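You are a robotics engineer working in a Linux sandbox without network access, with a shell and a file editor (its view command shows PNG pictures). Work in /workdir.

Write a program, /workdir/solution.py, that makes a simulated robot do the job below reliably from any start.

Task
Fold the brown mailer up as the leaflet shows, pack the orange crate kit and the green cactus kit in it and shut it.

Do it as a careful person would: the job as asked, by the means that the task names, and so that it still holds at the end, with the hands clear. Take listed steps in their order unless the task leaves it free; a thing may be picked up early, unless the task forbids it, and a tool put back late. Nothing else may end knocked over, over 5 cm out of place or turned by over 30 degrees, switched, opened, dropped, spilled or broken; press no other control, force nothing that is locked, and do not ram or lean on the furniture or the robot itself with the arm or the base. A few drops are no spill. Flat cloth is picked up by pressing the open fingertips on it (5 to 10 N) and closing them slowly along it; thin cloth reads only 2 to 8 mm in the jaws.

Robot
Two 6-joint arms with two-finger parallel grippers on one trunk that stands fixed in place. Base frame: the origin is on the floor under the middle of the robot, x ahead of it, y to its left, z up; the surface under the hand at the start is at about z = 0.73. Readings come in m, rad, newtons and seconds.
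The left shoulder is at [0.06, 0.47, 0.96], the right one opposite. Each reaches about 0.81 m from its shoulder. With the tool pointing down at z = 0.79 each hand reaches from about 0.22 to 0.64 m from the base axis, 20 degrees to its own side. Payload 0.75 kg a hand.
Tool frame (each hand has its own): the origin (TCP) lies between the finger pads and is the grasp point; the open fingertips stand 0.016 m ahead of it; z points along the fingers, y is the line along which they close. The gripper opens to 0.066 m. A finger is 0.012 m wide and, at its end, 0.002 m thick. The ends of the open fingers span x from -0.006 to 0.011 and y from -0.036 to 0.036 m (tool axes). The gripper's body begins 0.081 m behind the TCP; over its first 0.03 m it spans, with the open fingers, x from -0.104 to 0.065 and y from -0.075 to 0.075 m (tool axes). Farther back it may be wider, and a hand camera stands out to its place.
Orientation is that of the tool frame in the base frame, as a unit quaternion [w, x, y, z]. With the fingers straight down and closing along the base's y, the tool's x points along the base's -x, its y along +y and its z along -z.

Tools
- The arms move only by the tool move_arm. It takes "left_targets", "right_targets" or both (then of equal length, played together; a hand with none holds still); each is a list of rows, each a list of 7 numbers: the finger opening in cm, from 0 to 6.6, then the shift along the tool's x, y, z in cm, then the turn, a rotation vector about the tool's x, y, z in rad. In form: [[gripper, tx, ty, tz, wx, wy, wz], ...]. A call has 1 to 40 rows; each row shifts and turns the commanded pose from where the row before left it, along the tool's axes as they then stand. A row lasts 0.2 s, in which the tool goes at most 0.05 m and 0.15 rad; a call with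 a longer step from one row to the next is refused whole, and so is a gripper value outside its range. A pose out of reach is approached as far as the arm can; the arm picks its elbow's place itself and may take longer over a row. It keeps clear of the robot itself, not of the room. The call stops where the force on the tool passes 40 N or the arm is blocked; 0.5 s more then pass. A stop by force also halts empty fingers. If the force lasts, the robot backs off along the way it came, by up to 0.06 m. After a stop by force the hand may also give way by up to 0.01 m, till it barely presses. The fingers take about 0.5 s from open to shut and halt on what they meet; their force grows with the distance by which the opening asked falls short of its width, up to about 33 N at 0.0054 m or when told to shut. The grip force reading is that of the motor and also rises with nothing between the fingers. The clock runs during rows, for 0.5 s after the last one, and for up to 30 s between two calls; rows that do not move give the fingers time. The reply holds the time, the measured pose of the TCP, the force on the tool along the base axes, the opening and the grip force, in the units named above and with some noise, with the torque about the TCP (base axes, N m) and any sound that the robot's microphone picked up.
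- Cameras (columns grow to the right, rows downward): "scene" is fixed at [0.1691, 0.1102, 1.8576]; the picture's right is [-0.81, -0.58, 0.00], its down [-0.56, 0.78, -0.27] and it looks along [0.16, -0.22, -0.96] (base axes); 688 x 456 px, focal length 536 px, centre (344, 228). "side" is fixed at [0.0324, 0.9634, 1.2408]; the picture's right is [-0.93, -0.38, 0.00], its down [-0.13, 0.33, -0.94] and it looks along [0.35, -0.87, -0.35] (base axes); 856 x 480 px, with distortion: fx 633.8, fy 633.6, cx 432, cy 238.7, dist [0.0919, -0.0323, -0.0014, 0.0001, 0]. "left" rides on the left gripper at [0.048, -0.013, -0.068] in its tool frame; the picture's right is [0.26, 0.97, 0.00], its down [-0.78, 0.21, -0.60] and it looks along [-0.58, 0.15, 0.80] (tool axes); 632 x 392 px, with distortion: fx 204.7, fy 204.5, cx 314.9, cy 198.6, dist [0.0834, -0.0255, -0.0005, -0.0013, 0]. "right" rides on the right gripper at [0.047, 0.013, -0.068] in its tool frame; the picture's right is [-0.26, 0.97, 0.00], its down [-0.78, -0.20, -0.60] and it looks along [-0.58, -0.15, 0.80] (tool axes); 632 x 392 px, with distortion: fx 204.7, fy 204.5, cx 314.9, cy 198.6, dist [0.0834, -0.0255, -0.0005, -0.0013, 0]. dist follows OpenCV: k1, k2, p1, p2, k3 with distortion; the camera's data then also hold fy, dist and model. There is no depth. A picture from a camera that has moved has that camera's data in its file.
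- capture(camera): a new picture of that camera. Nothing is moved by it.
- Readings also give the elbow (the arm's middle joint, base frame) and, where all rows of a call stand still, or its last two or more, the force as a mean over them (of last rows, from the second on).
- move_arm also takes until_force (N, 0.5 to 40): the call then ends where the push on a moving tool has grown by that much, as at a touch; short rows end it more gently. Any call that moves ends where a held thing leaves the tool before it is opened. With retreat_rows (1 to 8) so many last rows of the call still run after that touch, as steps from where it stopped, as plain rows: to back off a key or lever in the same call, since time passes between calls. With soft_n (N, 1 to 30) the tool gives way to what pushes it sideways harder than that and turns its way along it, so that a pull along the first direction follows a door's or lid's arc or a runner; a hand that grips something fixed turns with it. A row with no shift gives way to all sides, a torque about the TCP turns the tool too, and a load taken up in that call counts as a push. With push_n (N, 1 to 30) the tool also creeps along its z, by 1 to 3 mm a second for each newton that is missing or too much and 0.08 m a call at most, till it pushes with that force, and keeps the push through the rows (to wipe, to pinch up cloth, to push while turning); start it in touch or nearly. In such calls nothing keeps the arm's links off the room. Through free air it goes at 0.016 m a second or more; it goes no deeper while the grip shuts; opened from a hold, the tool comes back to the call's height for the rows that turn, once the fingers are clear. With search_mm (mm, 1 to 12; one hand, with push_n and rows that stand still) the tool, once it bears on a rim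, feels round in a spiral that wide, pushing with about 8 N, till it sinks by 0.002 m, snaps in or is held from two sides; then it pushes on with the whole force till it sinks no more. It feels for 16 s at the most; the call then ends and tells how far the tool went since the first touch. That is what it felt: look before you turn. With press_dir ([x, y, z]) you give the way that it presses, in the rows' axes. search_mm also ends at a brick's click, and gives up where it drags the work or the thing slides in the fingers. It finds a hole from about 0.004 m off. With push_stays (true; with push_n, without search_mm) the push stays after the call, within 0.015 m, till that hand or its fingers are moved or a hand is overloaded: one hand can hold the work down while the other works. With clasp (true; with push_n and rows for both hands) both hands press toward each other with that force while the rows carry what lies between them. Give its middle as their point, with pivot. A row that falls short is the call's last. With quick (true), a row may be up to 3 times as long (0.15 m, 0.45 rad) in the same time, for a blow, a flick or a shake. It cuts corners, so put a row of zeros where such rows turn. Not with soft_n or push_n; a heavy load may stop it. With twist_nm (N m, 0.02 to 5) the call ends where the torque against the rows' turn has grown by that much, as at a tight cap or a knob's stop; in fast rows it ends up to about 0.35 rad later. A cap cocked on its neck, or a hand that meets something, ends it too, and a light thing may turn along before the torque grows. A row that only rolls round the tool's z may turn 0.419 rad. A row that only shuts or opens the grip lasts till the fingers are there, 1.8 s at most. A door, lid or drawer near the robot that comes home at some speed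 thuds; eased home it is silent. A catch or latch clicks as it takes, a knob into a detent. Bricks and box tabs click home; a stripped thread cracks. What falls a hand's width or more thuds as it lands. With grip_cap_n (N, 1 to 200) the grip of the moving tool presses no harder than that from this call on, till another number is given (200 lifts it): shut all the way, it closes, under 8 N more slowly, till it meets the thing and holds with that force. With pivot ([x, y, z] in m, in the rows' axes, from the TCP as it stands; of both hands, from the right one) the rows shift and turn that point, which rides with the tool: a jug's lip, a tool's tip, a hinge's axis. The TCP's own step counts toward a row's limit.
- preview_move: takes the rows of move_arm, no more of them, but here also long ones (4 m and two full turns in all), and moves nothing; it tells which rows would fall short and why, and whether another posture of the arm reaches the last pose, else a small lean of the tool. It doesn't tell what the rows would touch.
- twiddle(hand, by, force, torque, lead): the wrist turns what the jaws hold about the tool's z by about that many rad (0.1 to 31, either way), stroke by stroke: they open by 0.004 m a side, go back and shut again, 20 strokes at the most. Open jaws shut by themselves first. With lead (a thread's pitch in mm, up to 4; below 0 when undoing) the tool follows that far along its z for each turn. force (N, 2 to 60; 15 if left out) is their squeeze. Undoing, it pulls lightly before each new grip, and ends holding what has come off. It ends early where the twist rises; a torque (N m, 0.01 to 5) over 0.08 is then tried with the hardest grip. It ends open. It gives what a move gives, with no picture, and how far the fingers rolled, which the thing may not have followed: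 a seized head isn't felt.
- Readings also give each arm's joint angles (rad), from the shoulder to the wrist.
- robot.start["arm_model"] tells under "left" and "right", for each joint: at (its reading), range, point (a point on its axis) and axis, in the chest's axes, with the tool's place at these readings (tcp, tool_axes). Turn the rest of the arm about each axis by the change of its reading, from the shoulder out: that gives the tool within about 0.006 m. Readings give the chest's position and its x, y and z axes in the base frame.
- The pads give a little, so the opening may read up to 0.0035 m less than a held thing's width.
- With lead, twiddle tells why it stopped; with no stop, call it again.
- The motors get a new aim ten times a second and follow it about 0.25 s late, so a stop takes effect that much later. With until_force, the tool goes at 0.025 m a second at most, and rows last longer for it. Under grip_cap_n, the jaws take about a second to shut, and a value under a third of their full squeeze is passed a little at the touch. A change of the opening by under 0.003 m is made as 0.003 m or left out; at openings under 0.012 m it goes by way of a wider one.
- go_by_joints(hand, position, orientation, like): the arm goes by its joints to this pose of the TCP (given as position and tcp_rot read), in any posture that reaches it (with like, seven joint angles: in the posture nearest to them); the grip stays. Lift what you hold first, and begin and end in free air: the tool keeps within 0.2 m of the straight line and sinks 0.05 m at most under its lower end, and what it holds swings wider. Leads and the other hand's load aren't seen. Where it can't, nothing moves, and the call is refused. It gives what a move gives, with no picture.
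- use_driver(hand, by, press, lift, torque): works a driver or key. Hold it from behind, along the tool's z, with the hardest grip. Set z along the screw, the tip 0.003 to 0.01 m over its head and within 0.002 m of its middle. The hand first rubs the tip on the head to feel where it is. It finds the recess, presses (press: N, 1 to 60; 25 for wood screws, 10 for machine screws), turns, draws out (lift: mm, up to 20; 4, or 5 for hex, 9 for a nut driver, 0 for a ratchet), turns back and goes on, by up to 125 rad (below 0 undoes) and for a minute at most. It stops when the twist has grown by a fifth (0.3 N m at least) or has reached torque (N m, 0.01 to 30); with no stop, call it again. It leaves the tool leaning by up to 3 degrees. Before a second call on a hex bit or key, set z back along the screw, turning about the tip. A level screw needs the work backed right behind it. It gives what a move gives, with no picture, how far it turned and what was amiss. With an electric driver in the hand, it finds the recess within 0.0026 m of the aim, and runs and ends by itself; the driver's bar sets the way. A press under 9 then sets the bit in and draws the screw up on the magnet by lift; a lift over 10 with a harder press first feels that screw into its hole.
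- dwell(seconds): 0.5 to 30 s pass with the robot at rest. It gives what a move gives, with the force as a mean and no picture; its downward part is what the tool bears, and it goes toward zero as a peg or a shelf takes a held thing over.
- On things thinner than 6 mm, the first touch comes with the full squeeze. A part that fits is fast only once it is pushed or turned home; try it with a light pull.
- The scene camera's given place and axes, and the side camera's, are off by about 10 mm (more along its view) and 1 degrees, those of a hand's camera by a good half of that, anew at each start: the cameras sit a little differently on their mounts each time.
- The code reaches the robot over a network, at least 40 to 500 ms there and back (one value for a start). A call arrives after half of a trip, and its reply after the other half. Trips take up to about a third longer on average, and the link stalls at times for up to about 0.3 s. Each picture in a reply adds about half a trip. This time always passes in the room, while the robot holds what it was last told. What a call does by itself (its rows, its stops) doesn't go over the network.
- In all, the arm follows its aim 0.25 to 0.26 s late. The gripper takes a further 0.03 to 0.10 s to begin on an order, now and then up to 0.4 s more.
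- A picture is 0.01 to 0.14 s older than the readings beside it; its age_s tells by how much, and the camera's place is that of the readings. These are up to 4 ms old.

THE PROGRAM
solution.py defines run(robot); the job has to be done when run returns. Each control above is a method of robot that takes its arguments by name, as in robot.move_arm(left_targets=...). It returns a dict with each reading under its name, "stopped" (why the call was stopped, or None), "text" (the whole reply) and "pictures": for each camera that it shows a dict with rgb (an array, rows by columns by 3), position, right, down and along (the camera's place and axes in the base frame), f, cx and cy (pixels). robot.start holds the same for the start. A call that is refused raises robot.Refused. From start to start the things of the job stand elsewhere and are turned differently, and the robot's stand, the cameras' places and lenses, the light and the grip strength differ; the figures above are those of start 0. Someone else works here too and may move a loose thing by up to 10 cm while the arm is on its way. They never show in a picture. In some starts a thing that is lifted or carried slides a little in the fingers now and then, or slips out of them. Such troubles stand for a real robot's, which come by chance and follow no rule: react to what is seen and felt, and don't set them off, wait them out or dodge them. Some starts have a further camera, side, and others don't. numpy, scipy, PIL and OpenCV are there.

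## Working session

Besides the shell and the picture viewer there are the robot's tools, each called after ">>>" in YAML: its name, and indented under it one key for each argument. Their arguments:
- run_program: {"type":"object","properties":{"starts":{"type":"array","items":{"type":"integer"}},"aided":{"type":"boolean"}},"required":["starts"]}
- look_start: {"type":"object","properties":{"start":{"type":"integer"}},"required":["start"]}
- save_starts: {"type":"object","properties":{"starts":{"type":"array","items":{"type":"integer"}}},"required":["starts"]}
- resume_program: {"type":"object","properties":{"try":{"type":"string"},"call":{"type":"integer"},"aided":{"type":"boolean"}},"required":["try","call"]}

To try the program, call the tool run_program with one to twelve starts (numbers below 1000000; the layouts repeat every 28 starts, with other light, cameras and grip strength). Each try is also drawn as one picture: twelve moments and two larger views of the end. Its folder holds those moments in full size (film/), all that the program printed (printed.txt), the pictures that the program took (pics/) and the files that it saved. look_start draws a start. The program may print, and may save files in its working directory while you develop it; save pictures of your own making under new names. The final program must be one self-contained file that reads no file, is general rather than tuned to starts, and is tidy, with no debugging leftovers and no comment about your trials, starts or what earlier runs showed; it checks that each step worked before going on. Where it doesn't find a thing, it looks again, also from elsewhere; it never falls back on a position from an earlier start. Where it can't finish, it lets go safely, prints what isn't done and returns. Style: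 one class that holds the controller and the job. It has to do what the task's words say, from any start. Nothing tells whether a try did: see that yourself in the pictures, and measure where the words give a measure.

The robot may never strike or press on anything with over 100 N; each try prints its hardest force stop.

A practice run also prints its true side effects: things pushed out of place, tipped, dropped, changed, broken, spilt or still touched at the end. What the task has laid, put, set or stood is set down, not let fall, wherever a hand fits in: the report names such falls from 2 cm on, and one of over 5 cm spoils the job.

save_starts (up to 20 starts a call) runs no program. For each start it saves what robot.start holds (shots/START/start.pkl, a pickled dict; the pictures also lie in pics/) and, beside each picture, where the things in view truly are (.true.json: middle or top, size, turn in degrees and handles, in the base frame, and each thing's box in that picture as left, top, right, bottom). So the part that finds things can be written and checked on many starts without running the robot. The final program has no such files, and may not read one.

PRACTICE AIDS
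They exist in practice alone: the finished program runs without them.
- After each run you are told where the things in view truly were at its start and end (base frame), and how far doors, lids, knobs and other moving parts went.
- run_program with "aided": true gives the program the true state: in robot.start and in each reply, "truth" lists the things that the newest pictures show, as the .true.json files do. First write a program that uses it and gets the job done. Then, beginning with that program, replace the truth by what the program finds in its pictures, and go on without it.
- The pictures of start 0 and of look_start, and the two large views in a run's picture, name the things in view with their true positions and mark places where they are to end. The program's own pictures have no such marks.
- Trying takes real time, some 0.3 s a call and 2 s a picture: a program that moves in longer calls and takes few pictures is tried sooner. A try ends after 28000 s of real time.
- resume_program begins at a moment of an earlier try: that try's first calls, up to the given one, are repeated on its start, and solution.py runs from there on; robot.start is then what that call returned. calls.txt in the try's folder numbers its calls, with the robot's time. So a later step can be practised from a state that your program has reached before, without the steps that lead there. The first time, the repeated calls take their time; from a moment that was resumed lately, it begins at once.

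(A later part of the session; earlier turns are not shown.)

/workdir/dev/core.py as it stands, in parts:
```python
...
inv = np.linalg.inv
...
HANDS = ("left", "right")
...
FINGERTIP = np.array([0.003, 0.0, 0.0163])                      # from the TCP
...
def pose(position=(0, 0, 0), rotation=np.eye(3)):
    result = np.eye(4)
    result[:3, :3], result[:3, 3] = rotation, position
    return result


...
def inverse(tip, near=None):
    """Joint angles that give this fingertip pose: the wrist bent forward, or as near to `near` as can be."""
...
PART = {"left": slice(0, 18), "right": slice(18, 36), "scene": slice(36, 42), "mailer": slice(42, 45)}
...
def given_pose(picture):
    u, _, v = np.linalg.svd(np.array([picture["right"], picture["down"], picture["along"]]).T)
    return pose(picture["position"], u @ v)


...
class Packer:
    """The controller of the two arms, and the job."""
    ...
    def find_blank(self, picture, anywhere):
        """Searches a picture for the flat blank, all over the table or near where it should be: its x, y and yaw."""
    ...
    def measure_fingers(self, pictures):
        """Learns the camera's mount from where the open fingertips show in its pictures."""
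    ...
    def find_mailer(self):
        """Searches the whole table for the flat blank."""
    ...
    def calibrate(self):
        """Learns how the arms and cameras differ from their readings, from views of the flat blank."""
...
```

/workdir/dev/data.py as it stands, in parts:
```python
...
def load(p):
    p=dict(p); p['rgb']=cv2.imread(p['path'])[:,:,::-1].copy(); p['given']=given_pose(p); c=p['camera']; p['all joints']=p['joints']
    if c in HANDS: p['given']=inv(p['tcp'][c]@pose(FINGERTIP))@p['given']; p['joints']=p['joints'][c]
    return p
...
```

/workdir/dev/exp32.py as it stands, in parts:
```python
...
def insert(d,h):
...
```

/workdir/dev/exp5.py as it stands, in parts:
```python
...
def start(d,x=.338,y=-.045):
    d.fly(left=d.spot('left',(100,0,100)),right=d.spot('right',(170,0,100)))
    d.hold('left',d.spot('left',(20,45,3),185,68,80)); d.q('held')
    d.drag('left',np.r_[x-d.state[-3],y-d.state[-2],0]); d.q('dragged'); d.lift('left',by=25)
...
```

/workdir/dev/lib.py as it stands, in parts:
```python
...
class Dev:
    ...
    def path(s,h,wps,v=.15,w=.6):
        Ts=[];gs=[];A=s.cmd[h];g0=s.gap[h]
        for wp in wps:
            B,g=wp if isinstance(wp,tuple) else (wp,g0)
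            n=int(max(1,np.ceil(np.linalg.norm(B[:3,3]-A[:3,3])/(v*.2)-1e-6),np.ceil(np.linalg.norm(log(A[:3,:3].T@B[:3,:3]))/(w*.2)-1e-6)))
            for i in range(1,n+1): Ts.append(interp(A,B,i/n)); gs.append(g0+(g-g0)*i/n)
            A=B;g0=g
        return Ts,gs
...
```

```bash
cd /workdir && cat > dev/replay.py <<'E'
"""replays the saved pictures of an unaided try through find_mailer/calibrate"""
import sys,glob,json,pickle,os; sys.path.insert(0,'/workdir/dev')
from core import *
import core
cv2.setNumThreads(1)
np.set_printoptions(precision=1,suppress=True,linewidth=170)
class R:
    def __init__(s,run,n):
        s.start=pickle.load(open(f'/workdir/shots/{n}/start.pkl','rb')); s.files=[f for f in sorted(glob.glob(f'/workdir/runs/{run}_start{n}/pics/*.png')) if not os.path.basename(f).startswith('000')]; s.i=0
    def capture(s,camera):
        f=s.files[s.i]; s.i+=1; assert camera in f,(camera,f)
        p=json.load(open(f[:-3]+'json')); p['rgb']=cv2.imread(f)[:,:,::-1].copy(); p['file']=os.path.basename(f)
        if camera in HANDS:
            d=s.d; tcp=given_pose(p)@inv(s.mount[camera]); d.tcp[camera]=tcp
            d.joints[camera]=inverse(inv(d.shoulder[camera])@tcp@pose(FINGERTIP))
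        return {'pictures':{camera:p}}
class Rep(Packer):
    quiet=False
    def __init__(s,run,n):
        r=R(run,n); r.d=s; s.tcp={}; Packer.__init__(s,r)
        r.mount={h:inv(s.read_tcp(h))@given_pose(r.start['pictures'][h]) for h in HANDS}
    def read_tcp(s,h): return s.tcp[h] if h in s.tcp else Packer.read_tcp(s,h)
    def fly(s,*a,**k): pass
    def note_down(s,t): pass
    def probe(s,t): print(t)
    def measure_flat(s,p,guess=None):
        l=Packer.measure_flat(s,p,guess)
        if not s.quiet: print('  ',p['file'],f'{l:.2f}','guess',None if guess is None else np.array(guess)*[1e3,1e3,57.3],'state',s.state[-3:]*[1e3,1e3,57.3])
        return l
if __name__=='__main__':
    d=Rep(sys.argv[1],int(sys.argv[2])); print(d.find_mailer()); print(d.calibrate())
    for h in HANDS: print(h,d.state[PART[h]]*1000)
    print(d.state[PART['scene']]*1000)
E
python3 dev/replay.py 117 318; python3 dev/replay.py 117 314; python3 - <<'E'
import cv2,glob,numpy as np
fs=[f for f in sorted(glob.glob('/workdir/runs/117_start318/pics/*.png')) if 4<int(f.split('/')[-1][:3])<25]
L=[cv2.resize(cv2.imread(f),(420,260)) for f in fs if 'left' in f]; Rr=[cv2.resize(cv2.imread(f),(420,260)) for f in fs if 'right' in f]
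cv2.imwrite('/workdir/tmp/a.png',np.vstack([np.hstack(L[:3]),np.hstack(L[3:]),np.hstack(Rr[:3]),np.hstack(Rr[3:])]))
E
```

```text
   002_scene.png 0.44 guess None state [416.5  23.6 167.3]
True
   003_scene.png 0.44 guess [416.5  23.6 167.3] state [418.4  22.8 167.4]
   006_right.png 0.26 guess [397.4  22.8 168.9] state [411.7  20.6 167.5]
   010_right.png 0.12 guess None state [411.7  20.6 167.5]
   013_right.png 0.29 guess None state [411.9  20.9 167.5]
   017_right.png 0.18 guess None state [411.9  20.9 167.5]
   021_right.png 0.47 guess None state [412.   19.9 167.6]
   024_right.png 0.68 guess None state [412.6  21.4 167.2]
   005_left.png 0.22 guess [424.6  42.4 161.2] state [412.6  21.4 167.2]
   009_left.png 0.05 guess [466.6  -2.6 162.7] state [412.6  21.4 167.2]
   012_left.png 0.06 guess [376.6  42.4 164.2] state [412.6  21.4 167.2]
   016_left.png 0.04 guess [421.6  12.4 168.7] state [412.6  21.4 167.2]
   020_left.png 0.25 guess [403.6  30.4 161.2] state [411.3  25.  167.2]
   023_left.png -0.04 guess None state [411.3  25.  167.2]
   010_right.png 0.12 guess [411.3  25.  167.2] state [411.3  25.  167.2]
   017_right.png 0.19 guess [411.3  25.  167.2] state [411.3  25.  167.2]
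   005_left.png 0.20 guess [426.3  37.  167.2] state [411.3  25.  167.2]
   009_left.png 0.05 guess [423.3  52.  158.1] state [411.3  25.  167.2]
   012_left.png 0.06 guess [414.3  22.  170.2] state [411.3  25.  167.2]
   016_left.png 0.01 guess [456.3 -11.  168.7] state [411.3  25.  167.2]
   023_left.png 0.16 guess [426.3  19.  171.7] state [411.3  25.  167.2]
calibrated
False
left [  3.6  -3.6  -2.9 -27.6  -2.  -95.    1.1  -4.    2.1  -0.9  -1.4   0.   -3.1  -0.6  -0.9  -4.5  -2.5   1.2]
right [  0.3   1.    3.  -13.7 -16.3  43.9   0.3   3.4   1.5  -0.4   0.2   0.    6.8   1.1  -0.9   0.1  -0.5   1.8]
[-1.   6.1 -2.8  6.4  7.5  1.3]
   002_scene.png 0.18 guess None state [304.  13. -81.]
   003_left.png 0.45 guess None state [291.3  19.8 -82.9]
True
   004_scene.png 0.18 guess [304.4  12.8 -81.5] state [295.4   3.8 -83. ]
   007_right.png 0.68 guess [292.4  15.8 -80. ] state [303.9   5.1 -81.6]
   011_right.png 0.77 guess None state [302.7   5.1 -82. ]
   014_right.png 0.73 guess None state [301.2   5.  -82.3]
   018_right.png 0.65 guess None state [301.2   5.2 -82.4]
   021_right.png 0.64 guess None state [301.8   4.2 -82.2]
   025_right.png 0.75 guess None state [301.9   4.1 -82.1]
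   006_left.png 0.59 guess [307.9   7.1 -82.1] state [302.6   2.8 -82. ]
   010_left.png 0.56 guess None state [303.    2.9 -82.1]
   013_left.png 0.44 guess None state [303.1   3.2 -82.2]
   017_left.png 0.51 guess None state [302.6   3.4 -82. ]
   020_left.png 0.47 guess None state [302.9   3.5 -82.1]
   024_left.png 0.56 guess None state [302.9   3.6 -82.1]
   004_scene.png 0.18 guess [302.9  15.6 -82.1] state [302.9   3.6 -82.1]
calibrated
True
left [ -4.8   2.9  -8.   -7.1 -23.3 -20.1  -0.9   1.2  -2.1  -1.9  -1.2  -0.  -15.3   4.6   5.4   5.    2.7   1. ]
right [  2.1  -2.4   0.4 -34.6  14.6  59.1   0.6  -0.9  -1.    1.6  -0.6   0.  -12.4   0.5  15.   -7.2  -0.3  -3.2]
[0. 0. 0. 0. 0. 0.]
```

View /workdir/tmp/a.png

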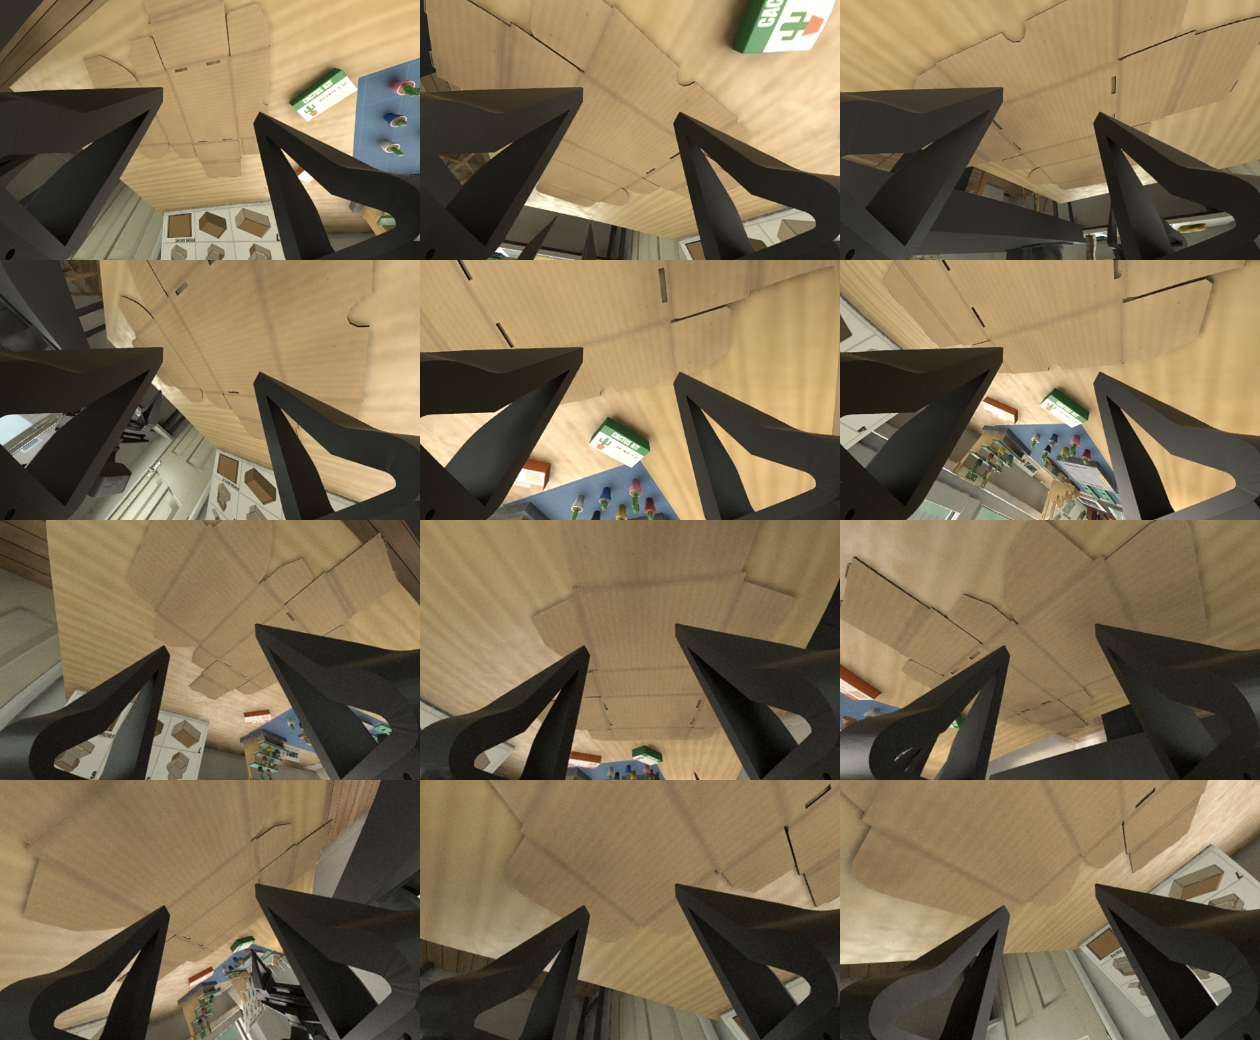

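```bash
cd /workdir; cat src/p_blank.py; cat dev/replay.py; nproc
```

```text
# Poses from which a hand's camera looks at the flat blank: the fingertips' place (mm), azimuth, slope and roll.
VIEWS = [((120, 0, 170), 180, 90, 45), ((150, 40, 60), 180, 90, 0), ((130, 90, 70), 180, 85, -55),
         ((110, 30, 75), 205, 58, 50), ((140, 30, 60), 180, 85, 130), ((120, 30, 85), 95, 62, 40)]
# Where the hands wait so that the table shows from above.
ASIDE = [(400, -30, 200), (520, -90, 220), (190, -30, 260)]


def centred(yaw, present):
    """The flat blank, turned to a yaw, between the robot and the leaflet; farther from the mat while it is askew."""
    outline = np.vstack([corners(name) for name in PANELS]) @ rot([0, 0, yaw]).T
    middle = [0.421, WORK[1, 3] - 0.035 * min(abs(wrap(present - rad(-90))) / rad(12), 1), TABLE]
    return pose(middle - (outline.min(0) + outline.max(0)) * [0.5, 0.5, 0], rot([0, 0, yaw]))


class Blank:
    def step_aside(self, *hands, place=ASIDE[0]):
        self.fly(gap=OPEN, rest=1, **{h: self.spot(h, place, 180, 85, 0, WORK) for h in hands})

    def find_mailer(self):
        """Searches the whole table for the flat blank."""
        for place in ASIDE:
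            self.step_aside(*HANDS, place=place)
            for camera in ("scene", *HANDS):
                picture = self.capture(camera)
                self.state[PART["mailer"]] = self.find_blank(picture, True)
                self.doubt(0.03, 5)
                if self.measure_flat(picture) > ALIKE:
                    return True
        return False

    def viewpoints(self, hand):
        """The poses for calibrating a hand, as far over toward the blank as it gets with ease."""
        way = np.clip(apply(self.mailer(), mm(0, 55, 0)) - apply(WORK, mm(0, 55, 0)), mm(-20, -220, 0), mm(40, 40, 0))
        frames = [[shifted(self.spot(hand, *view, WORK), by) for view in VIEWS] for by in np.linspace(way, 0, 9)]
        return next((some for some in frames if all(self.at_ease(hand, frame) for frame in some)), frames[-1])

    def calibrate(self):
        """Learns how the arms and cameras differ from their readings, from views of the flat blank."""
        pictures = [self.capture("scene")]
        for left, right in zip(*map(self.viewpoints, HANDS)):
            self.fly(gap=OPEN, rest=2, left=left, right=right)
            pictures += [self.capture(h) for h in HANDS]
        for hand in HANDS:
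            self.measure_fingers([p for p in pictures if p["camera"] == hand])
        matched = []
        pictures.sort(key=lambda p: ("scene", "right", "left").index(p["camera"]))
        for again in (False, True):
            for picture in [p for p in pictures if "used" not in p]:
                guess = self.find_blank(picture, False) if again or picture["camera"] not in matched else None
                likeness = self.measure_flat(picture, guess)
                self.note_down(f"{picture['camera'][0]}{likeness:.2f}")
                if likeness > ALIKE:
                    picture["used"] = True
                    matched.append(picture["camera"])
        self.probe("calibrated")
        return min(map(matched.count, HANDS)) >= 3

    def in_place(self):
        distance, angle = apart(self.mailer(), WORK)
        return distance < 0.015 and angle < rad(4)

    def place_blank(self):
        """Slides the flat blank to the middle with one hand, then turns it square under both."""
        for _ in range(12):
            if self.in_place():
                return True
            yaw, hub = self.state[PART["mailer"]][2], apply(self.mailer(), mm(0, 55, 3))
            if apart(self.mailer(), centred(yaw, yaw))[0] > 0.04:
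                hand = min(HANDS, key=lambda h: norm(hub - self.shoulder[h][:3, 3]))
                plans = [({hand: hub}, 0, share) for share in (1, 0.7, 0.4)]
            else:
                swing = np.clip(1.3 * wrap(rad(-90) - yaw), -rad(50), rad(50))
                plans = [({h: hub + np.r_[mm(-30, 20) - SIDE[h] * 0.072 * ray(90 - np.degrees(share * swing) / 2), 0]
                           for h in HANDS}, swing, share) for share in (1, 0.7, 0.4)]
            expect(any(self.press_blank(*plan) for plan in plans), "the blank is out of reach")
        return self.in_place()

    def press_blank(self, points, swing, share):
        """Presses on the flat blank at these points and takes it a share of the way to the middle, turning it.

        It follows only part of the hands' turn. Returns whether they reach that far.
        """
        def tracks():
            return {h: [self.reaching(h, apply(place @ inv(start), point), 90, 90 if len(points) == 1 else 80)
                        for place in [self.mailer()] + places] for h, point in points.items()}

        def in_reach():
            return all(frame is not None for track in tracks().values() for frame in track)

        start, yaw, down = self.mailer(), self.state[PART["mailer"]][2], np.array([0, 0, -10.0])
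        places = [between(start, centred(yaw + part * swing, yaw), part) for part in share * np.arange(1, 5) / 4]
        if not in_reach():
            return False
        self.fly(gap=0, **{h: [raised(tracks()[h][0], height) for height in (90, 45)] if h in points
                           else self.spot(h, (260, 20, 150), 180, 75, 60, WORK) for h in HANDS})
        self.look()
        if in_reach() and self.try_move(speed=0.06, **{h: [t[0], (t[0], 0, down)] for h, t in tracks().items()}):
            paths = {}
            for hand, track in tracks().items():
                track = [shifted(frame, [0, 0, (self.tip(hand) - track[0])[2, 3]]) for frame in track]
                pulls = [down + 5 * (b - a)[:3, 3] / (norm((b - a)[:3, 3]) + 0.0005) for a, b in zip(track, track[1:])]
                paths[hand] = [(frame, 0, pull) for frame, pull in zip(track, pulls[:1] + pulls)]
            if self.try_move(**self.in_step(paths)):
                self.state[PART["mailer"]] = *places[-1][:2, 3], yaw + 0.7 * share * swing
        self.lift(*points, by=70)
        self.doubt(0.015, 9)
        self.look()
        return True

    @staticmethod
    def in_step(paths):
        """Cuts equally long lists of key frames into rows so that the hands pass their keys together."""
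        rows = {h: [path[0]] for h, path in paths.items()}
        for i in range(1, len(next(iter(paths.values())))):
            count = int(max(apart(path[i - 1][0], path[i][0])[0] for path in paths.values()) / 0.016) + 1
            for hand, path in paths.items():
                rows[hand] += [(between(path[i - 1][0], path[i][0], share), *path[i][1:])
                               for share in np.arange(1, count + 1) / count]
        return rows
"""replays the saved pictures of an unaided try through find_mailer/calibrate"""
import sys,glob,json,pickle,os; sys.path.insert(0,'/workdir/dev')
from core import *
import core
cv2.setNumThreads(1)
np.set_printoptions(precision=1,suppress=True,linewidth=170)
class R:
    def __init__(s,run,n):
        s.start=pickle.load(open(f'/workdir/shots/{n}/start.pkl','rb')); s.files=[f for f in sorted(glob.glob(f'/workdir/runs/{run}_start{n}/pics/*.png')) if not os.path.basename(f).startswith('000')]; s.i=0
    def capture(s,camera):
        f=s.files[s.i]; s.i+=1; assert camera in f,(camera,f)
        p=json.load(open(f[:-3]+'json')); p['rgb']=cv2.imread(f)[:,:,::-1].copy(); p['file']=os.path.basename(f)
        if camera in HANDS:
            d=s.d; tcp=given_pose(p)@inv(s.mount[camera]); d.tcp[camera]=tcp
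            d.joints[camera]=inverse(inv(d.shoulder[camera])@tcp@pose(FINGERTIP))
        return {'pictures':{camera:p}}
class Rep(Packer):
    quiet=False
    def __init__(s,run,n):
        r=R(run,n); r.d=s; s.tcp={}; Packer.__init__(s,r)
        r.mount={h:inv(s.read_tcp(h))@given_pose(r.start['pictures'][h]) for h in HANDS}
    def read_tcp(s,h): return s.tcp[h] if h in s.tcp else Packer.read_tcp(s,h)
    def fly(s,*a,**k): pass
    def note_down(s,t): pass
    def probe(s,t): print(t)
    def measure_flat(s,p,guess=None):
        l=Packer.measure_flat(s,p,guess)
        if not s.quiet: print('  ',p['file'],f'{l:.2f}','guess',None if guess is None else np.array(guess)*[1e3,1e3,57.3],'state',s.state[-3:]*[1e3,1e3,57.3])
        return l
if __name__=='__main__':
    d=Rep(sys.argv[1],int(sys.argv[2])); print(d.find_mailer()); print(d.calibrate())
    for h in HANDS: print(h,d.state[PART[h]]*1000)
    print(d.state[PART['scene']]*1000)
2
```

```bash
cd /workdir; cat src/n_seeing.py; cat src/c_vision.py
```

```text
class Seeing:
    def capture(self, camera):
        """A picture, with what is needed to place its camera."""
        picture = dict(self.robot.capture(camera=camera)["pictures"][camera], camera=camera)
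        picture["given"] = given_pose(picture)
        if camera in HANDS:
            picture["joints"] = self.joints[camera]
            picture["given"] = inv(self.read_tcp(camera) @ pose(FINGERTIP)) @ picture["given"]
        return picture

    def camera_pose(self, picture, state=None):
        state = self.state if state is None else state
        camera = picture["camera"]
        if camera in HANDS:
            return self.tip(camera, picture["joints"], state) @ nudge(state[PART[camera]][12:]) @ picture["given"]
        return picture["given"] @ nudge(state[PART[camera]])

    def mailer(self, state=None):
        x, y, yaw = (self.state if state is None else state)[PART["mailer"]]
        return pose([x, y, TABLE], rot([0, 0, yaw]))

    def derivative(self, function, *parts):
        base = function(self.state)
        jacobian = np.zeros((len(base), len(self.state)))
        for part in parts:
            for i in range(PART[part].start, PART[part].stop):
                jacobian[:, i] = (function(self.state + 1e-5 * np.eye(len(self.state))[i]) - base) / 1e-5
        return jacobian

    def correct(self, jacobian, miss, noise):
        """A Kalman step."""
        gain = self.spread @ jacobian.T @ inv(jacobian @ self.spread @ jacobian.T + noise)
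        self.state = self.state + gain @ miss
        self.spread = self.spread - gain @ jacobian @ self.spread
        self.spread = (self.spread + self.spread.T) / 2

    def doubt(self, shift, degrees):
        """The mailer may have moved by about so much."""
        part = PART["mailer"]
        self.spread[part, part] += np.diag([shift, shift, rad(degrees)]) ** 2
        self.unsure = np.maximum(self.unsure, [shift, rad(degrees)])

    def find_blank(self, picture, anywhere):
        """Searches a picture for the flat blank, all over the table or near where it should be: its x, y and yaw."""
        x, y, yaw = self.state[PART["mailer"]]
        if anywhere:
            yaws, centre, reach = rad(np.arange(-180, 180, 3)), (0.4, -0.05), 0.4
        else:
            yaws, centre, reach = yaw + rad(np.arange(-9, 10, 1.5)), (x, y), 0.07
        return search_blank(picture, self.camera_pose(picture), yaws, centre, reach)[1:]

    def measure_flat(self, picture, guess=None):
        """Learns from a picture of the flat blank. Returns how well it matched."""
        def blank(state):
            return inv(self.camera_pose(picture, state)) @ self.mailer(state)

        def deviation(state):
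            change = inv(expected) @ blank(state)
            return np.r_[change[:3, 3], rotvec(change[:3, :3])]

        expected = blank(self.state)
        jacobian = self.derivative(deviation, picture["camera"], "mailer")
        floor = np.diag(mm(0.4, 0.4, 0.4, 1.5, 1.5, 1.5) ** 2)
        spread = jacobian @ self.spread @ jacobian.T + floor
        start = np.zeros(6)
        if guess is not None:
            start = deviation(np.r_[self.state[:-3], guess])
        rough = np.sqrt(spread[0, 0] + spread[1, 1]) > 0.003
        scales = (6, 6, 4, 4, 3, 3, 2, 2, 1.4, 1, 1) if rough else (3, 2, 2, 1.4, 1, 1)
        move, information, likeness = fit_blank(picture, expected @ nudge(start), spread, scales)
        if likeness > ALIKE:
            noise = inv(information + 1e-3 * inv(spread))
            change = nudge(start) @ nudge(move)
            miss = np.r_[change[:3, 3], rotvec(change[:3, :3])] + noise @ inv(spread) @ move
            self.correct(jacobian, miss, noise + floor)
        return likeness

    def measure_fingers(self, pictures):
        """Learns the camera's mount from where the open fingertips show in its pictures."""
        picture, hand = pictures[0], pictures[0]["camera"]

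        def tips(state):
            return inv(nudge(state[PART[hand]][12:]) @ picture["given"])

        def expected(state):
            return pixels(picture, apply(tips(state), TIP_CORNERS)).ravel()

        bright = np.max([p["rgb"][..., 0] for p in pictures], 0).astype(np.float32)
        miss = find_tip_corners(picture, bright, tips(self.state)).ravel() - expected(self.state)
        jacobian, noise = self.derivative(expected, hand), 0.8 ** 2 * np.eye(8)
        if miss @ inv(jacobian @ self.spread @ jacobian.T + noise) @ miss < 60:
            self.correct(jacobian, miss, noise)
# What the pictures have to tell: each arm's joint offsets, stand and camera mount,
# the scene camera's mount, and the mailer's x, y and yaw. With their spread at the start.
PART = {"left": slice(0, 18), "right": slice(18, 36), "scene": slice(36, 42), "mailer": slice(42, 45)}
ARM_SPREAD = [12, 6, 6, 40, 35, 40, 5, 5, 3, 4, 4, 1, 3.5, 3.5, 6, 7, 8, 5]
SPREAD = np.array(2 * ARM_SPREAD + [10, 10, 20, 15, 15, 15] + [1, 1, 1]) / 1000
ALIKE = 0.22        # from this likeness on, a picture is taken to show the flat blank


def given_pose(picture):
    u, _, v = np.linalg.svd(np.array([picture["right"], picture["down"], picture["along"]]).T)
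    return pose(picture["position"], u @ v)


def pixels(picture, points):
    """Where points, given in the camera's frame, show in its picture."""
    depth = np.maximum(points[..., 2], 1e-4)
    x, y = points[..., 0] / depth, points[..., 1] / depth
    if "dist" in picture:
        k1, k2, p1, p2, k3 = picture["dist"]
        r = np.minimum(x * x + y * y, 3.6)
        scale = 1 + r * (k1 + r * (k2 + r * k3))
        x, y = x * scale + 2 * p1 * x * y + p2 * (r + 2 * x * x), y * scale + p1 * (r + 2 * y * y) + 2 * p2 * x * y
    return np.stack([picture["cx"] - 0.5 + picture["f"] * x,
                     picture["cy"] - 0.5 + picture.get("fy", picture["f"]) * y], -1)


def sample(image, at):
    return cv2.remap(image, at.astype(np.float32), None, cv2.INTER_LINEAR, borderValue=0)


def features(rgb):
    """Pinkness, log brightness, and whether a pixel has the colour of card or wood."""
    red, green, blue = cv2.split(np.log(blur(rgb.astype(np.float32), 0.7) + 4))
    pink = red - green - 0.42 * (green - blue)
    warm = blur(red - blue, 1.5)
    brown = ((warm > 0.13) & (warm < 0.8) & (np.abs(blur(pink, 1.5)) < 0.12)).astype(np.uint8)
    square = np.ones((5, 5), np.uint8)
    brown = cv2.erode(cv2.morphologyEx(brown, cv2.MORPH_CLOSE, square), square)
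    return np.dstack([pink, green, brown.astype(np.float32)])


def band(image, valid, sigma):
    """Detail of about this size, from the valid cells only."""
    fine, coarse = (blur(image * valid, s) / (blur(valid, s) + 1e-3) for s in (sigma, 3.5 * sigma))
    return fine - coarse


def search_blank(picture, camera, yaws, centre, reach):
    """Best match of the flat blank on the table within reach of a place: its score, x, y and yaw."""
    step, half = 2 * CELL, 100
    span = np.arange(-half - int(reach / step), half + int(reach / step) + 1) * step
    table = np.dstack(np.meshgrid(centre[0] + span, centre[1] + span, TABLE + CARD))
    points = apply(inv(camera), table)
    top = sample(features(picture["rgb"]), pixels(picture, points))
    valid = ((top[..., 2] > 0.99) & (points[..., 2] > 0.02)).astype(np.float32)
    layers = []
    for channel, sigma, floor in ((0, 1.5, 0.003), (1, 1.0, 0.01)):
        detail = band(top[..., channel], valid, sigma) * valid
        layers.append(detail / np.sqrt(blur(detail ** 2, 8) / (blur(valid, 8) + 1e-3) + floor ** 2))
    models = [band(t, np.ones_like(t), s) for t, s in zip(TEMPLATE, (3, 2))]
    models[1] = np.clip(models[1], -0.04, 0.04)
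    local = np.dstack(np.meshgrid(*2 * [np.arange(-half, half + 1) * step]))
    best = (-np.inf,)
    for yaw in yaws:
        cells = ((local @ rot([0, 0, yaw])[:2, :2] - GRID[0, 0, :2]) / CELL).astype(np.float32)
        score = 0
        for layer, model in zip(layers, models):
            turned = sample(model, cells)
            score = score + cv2.matchTemplate(layer, turned / norm(turned), cv2.TM_CCORR)
        _, peak, _, (column, row) = cv2.minMaxLoc(score)
        best = max(best, (peak, centre[0] + span[column + half], centre[1] + span[row + half], yaw))
    return best


def fit_blank(picture, start, spread, scales):
    """Aligns the template with a picture, from the blank's pose `start` in the camera's frame.

    Returns the small move (in the blank's frame) that fits best, how well the picture tells it,
    and how alike the two then are.
    """
    seen, prior, move = features(picture["rgb"]), inv(spread), np.zeros(6)
    for sigma in scales:
        blank = start @ nudge(move)
        points = apply(blank, GRID)
        top = sample(seen, pixels(picture, points))
        valid = ((top[..., 2] > 0.99) & (points[..., 2] > 0.02)).astype(np.float32)
        eye = inv(blank)[:3, 3]
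        rays = GRID - eye
        distance = norm(rays, axis=-1)
        coarseness = distance / picture["f"] * np.sqrt(distance / max(eye[2], 0.01)) / CELL
        weight = valid * blur(valid, sigma) ** 2 / (1 + (coarseness / sigma) ** 2)
        information, pull, likeness = np.zeros((6, 6)), np.zeros(6), 0
        for channel, least_gain, least_slope in ((0, 0.012, 0.016), (1, 0.5, 0.0016)):
            found, model = band(top[..., channel], valid, sigma), band(TEMPLATE[channel], valid, sigma)
            dy, dx = np.gradient(model, CELL)
            edge = (weight > 0.02) & (np.hypot(dx, dy) > least_slope / sigma / CELL)
            if edge.sum() < 50:
                continue
            w, found, model, ray = weight[edge], found[edge], model[edge], rays[edge]
            gain = max(w @ (found * model) / (w @ model ** 2), least_gain)
            likeness += w @ (found * model) / np.sqrt((w @ model ** 2) * (w @ found ** 2)) / 2
            slope = gain * np.c_[dx[edge], dy[edge], -(dx[edge] * ray[:, 0] + dy[edge] * ray[:, 1]) / ray[:, 2]]
            jacobian = np.c_[slope, np.cross(GRID[edge], slope)]
            miss = found - gain * model
            noise = 2.25 * (w @ miss ** 2) / w.sum()
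            w = w / (noise + miss ** 2) / (8 * sigma ** 2)
            information += jacobian.T @ (jacobian * w[:, None])
            pull -= jacobian.T @ (w * miss)
        move += np.linalg.solve(information + prior, pull - prior @ move)
    return move, information, likeness


TIP_CORNERS = np.array([[x, y * OPEN / 2, 0] for y in (-1, 1) for x in (-0.0048, 0.0048)])


def find_tip_corners(picture, bright, tips):
    """Pixels of the open fingertips' corners; `tips` is their expected pose in the camera's frame."""
    found, zoom, half = [], 4, 45
    for corner in TIP_CORNERS:
        at = pixels(picture, apply(tips, corner * [0, 1, 1] + mm((0, 0, 0), (1, 0, 0), (0, 0, 1))))
        span = np.arange(-half * zoom, half * zoom) / zoom
        window = np.dstack(np.meshgrid(at[0, 0] + span, at[0, 1] + span)).astype(np.float32)
        patch = sample(bright, window)
        dark = (patch < np.mean(np.percentile(patch, [8, 75]))).astype(np.uint8)
        _, labels, sizes, _ = cv2.connectedComponentsWithStats(dark)
        finger = window[labels == 1 + np.argmax(sizes[1:, cv2.CC_STAT_AREA])]
        across, along = ((finger - at[0]) @ inv(at[1:] - at[0])).T
        found.append(finger[np.argmax(along + 0.6 * np.sign(corner[0]) * across)])
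    return np.array(found)
```

```bash
cd /workdir; cat > dev/multi.py <<'E'
import sys,time; sys.path.insert(0,'/workdir/dev')
from replay import *
class M(Rep):
    def calibrate(self):
        pictures=[self.capture('scene')]
        for i in range(6): pictures+=[self.capture(h) for h in HANDS]
        for hand in HANDS: self.measure_fingers([p for p in pictures if p['camera']==hand])
        self.measure_flat(pictures[0],self.find_blank(pictures[0],False))
        self.quiet=True
        st,sp=self.state.copy(),self.spread.copy()
        rng=np.random.default_rng(0)
        for p in pictures[1:7]:
            out=[]
            t=time.time()
            g=self.find_blank(p,False); t1=time.time()-t
            for guess in (g,None):
                self.state,self.spread=st.copy(),sp.copy()
                t=time.time(); l=self.measure_flat(p,guess); t2=time.time()-t
                print(p['file'],'guess',None if guess is None else (np.array(guess)-st[-3:])*[1e3,1e3,57.3],round(l,2),self.state[PART[p['camera']]][:6]*1000,round(t1,2),round(t2,2))
            self.state,self.spread=st.copy(),sp.copy()
d=M(sys.argv[1],int(sys.argv[2])); print(d.find_mailer()); d.calibrate()
E
time python3 dev/multi.py 117 318; cat shots/318/pics/*scene*.true.json | head -c 1500
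```

```text
   002_scene.png 0.44 guess None state [416.5  23.6 167.3]
True
   003_scene.png 0.44 guess [416.5  23.6 167.3] state [418.4  22.8 167.4]
005_left.png guess [ 6. 21. -6.] 0.23 [  4.1  -4.4  -3.2 -57.7   4.3 -77.5] 0.08 0.41
005_left.png guess None 0.01 [0. 0. 0. 0. 0. 0.] 0.08 0.42
006_right.png guess [-21.    0.    1.5] 0.26 [ -4.7  -0.2  -0.6 -12.1  -7.6  34.1] 0.08 0.4
006_right.png guess None 0.27 [ -4.8  -0.1  -0.6 -10.7  -8.8  32.5] 0.08 0.39
009_left.png guess [ 48.  -24.   -4.5] 0.02 [0. 0. 0. 0. 0. 0.] 0.08 0.4
009_left.png guess None 0.01 [0. 0. 0. 0. 0. 0.] 0.08 0.4
010_right.png guess [-18.    0.    1.5] 0.11 [0. 0. 0. 0. 0. 0.] 0.08 0.39
010_right.png guess None 0.12 [0. 0. 0. 0. 0. 0.] 0.08 0.39
012_left.png guess [-48.   21.   -1.5] 0.03 [0. 0. 0. 0. 0. 0.] 0.07 0.38
012_left.png guess None 0.06 [0. 0. 0. 0. 0. 0.] 0.07 0.38
013_right.png guess [-21.    0.    1.5] 0.29 [ -4.5  -0.2  -0.6  -9.8 -11.7  35. ] 0.07 0.37
013_right.png guess None 0.29 [ -4.5  -0.2  -0.6  -9.3 -11.9  34.5] 0.07 0.37
{"time_s": 0.0, "things": [{"name": "brown mailer", "centre": [0.407, 0.025, 0.731], "size": [0.176, 0.113, 0.003], "yaw": 167.0, "tilt": 0, "foot_top_z": [0.73, 0.733], "box": [318, 234, 377, 318]}, {"name": "orange crate kit", "centre": [0.638, 0.202, 0.738], "size": [0.085, 0.05, 0.017], "yaw": -45.0, "tilt": 0, "foot_top_z": [0.73, 0.747], "box": [222, 178, 262, 221]}, {"name": "brown mailer inside", "top": [0.406, 0.022, 0.733], "size": [0.132, 0.086], "yaw": 167.0}, {"name": "green cactus kit", "centre": [0.456, 0.216, 0.739], "size": [0.075, 0.045, 0.018], "yaw": 117.0, "tilt": 0, "foot_top_z": [0.73, 0.748], "box": [237, 258, 276, 288]}, {"name": "brown mailer lid", "centre": [0.369, -0.145, 0.731], "moves": "turns", "axis": [-0.98, 0.22, 0.0], "pivot":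 [0.381, -0.091, 0.731], "now": -0.0, "shut_open": [90.0, 0.0], "box": [398, 235, 456, 307]}, {"name": "brown mailer back wall", "centre": [0.388, -0.061, 0.731], "moves": "turns", "axis": [-0.98, 0.22, 0.0], "pivot": [0.395, -0.03, 0.731], "now": -0.0, "shut_open": [90.0, 0.0], "box": [369, 233, 406, 313]}, {"name": "brown mailer right lid wing", "centre": [0.271, -0.123, 0.731], "handles": [[0.246, -0.129, 0.731]], "moves": "turns", "axis": [0.22, 0.98, 0.0], "pivot": [0.294, -0.126, 0.731], "now": 0.0, "shut_open": [90.0, 0.0], "box": [406, 303, 453, 330]}, {"name": "brown mailer right front ear", "centre": [0.318, 0.134, 0.731], "handles": [[0.299, 0.134, 0.731]], "moves": "turns", "axis": [0.22, 0.98, 0.0], "pivot"
real	0m6.916s
user	0m12.580s
sys	0m0.149s
```

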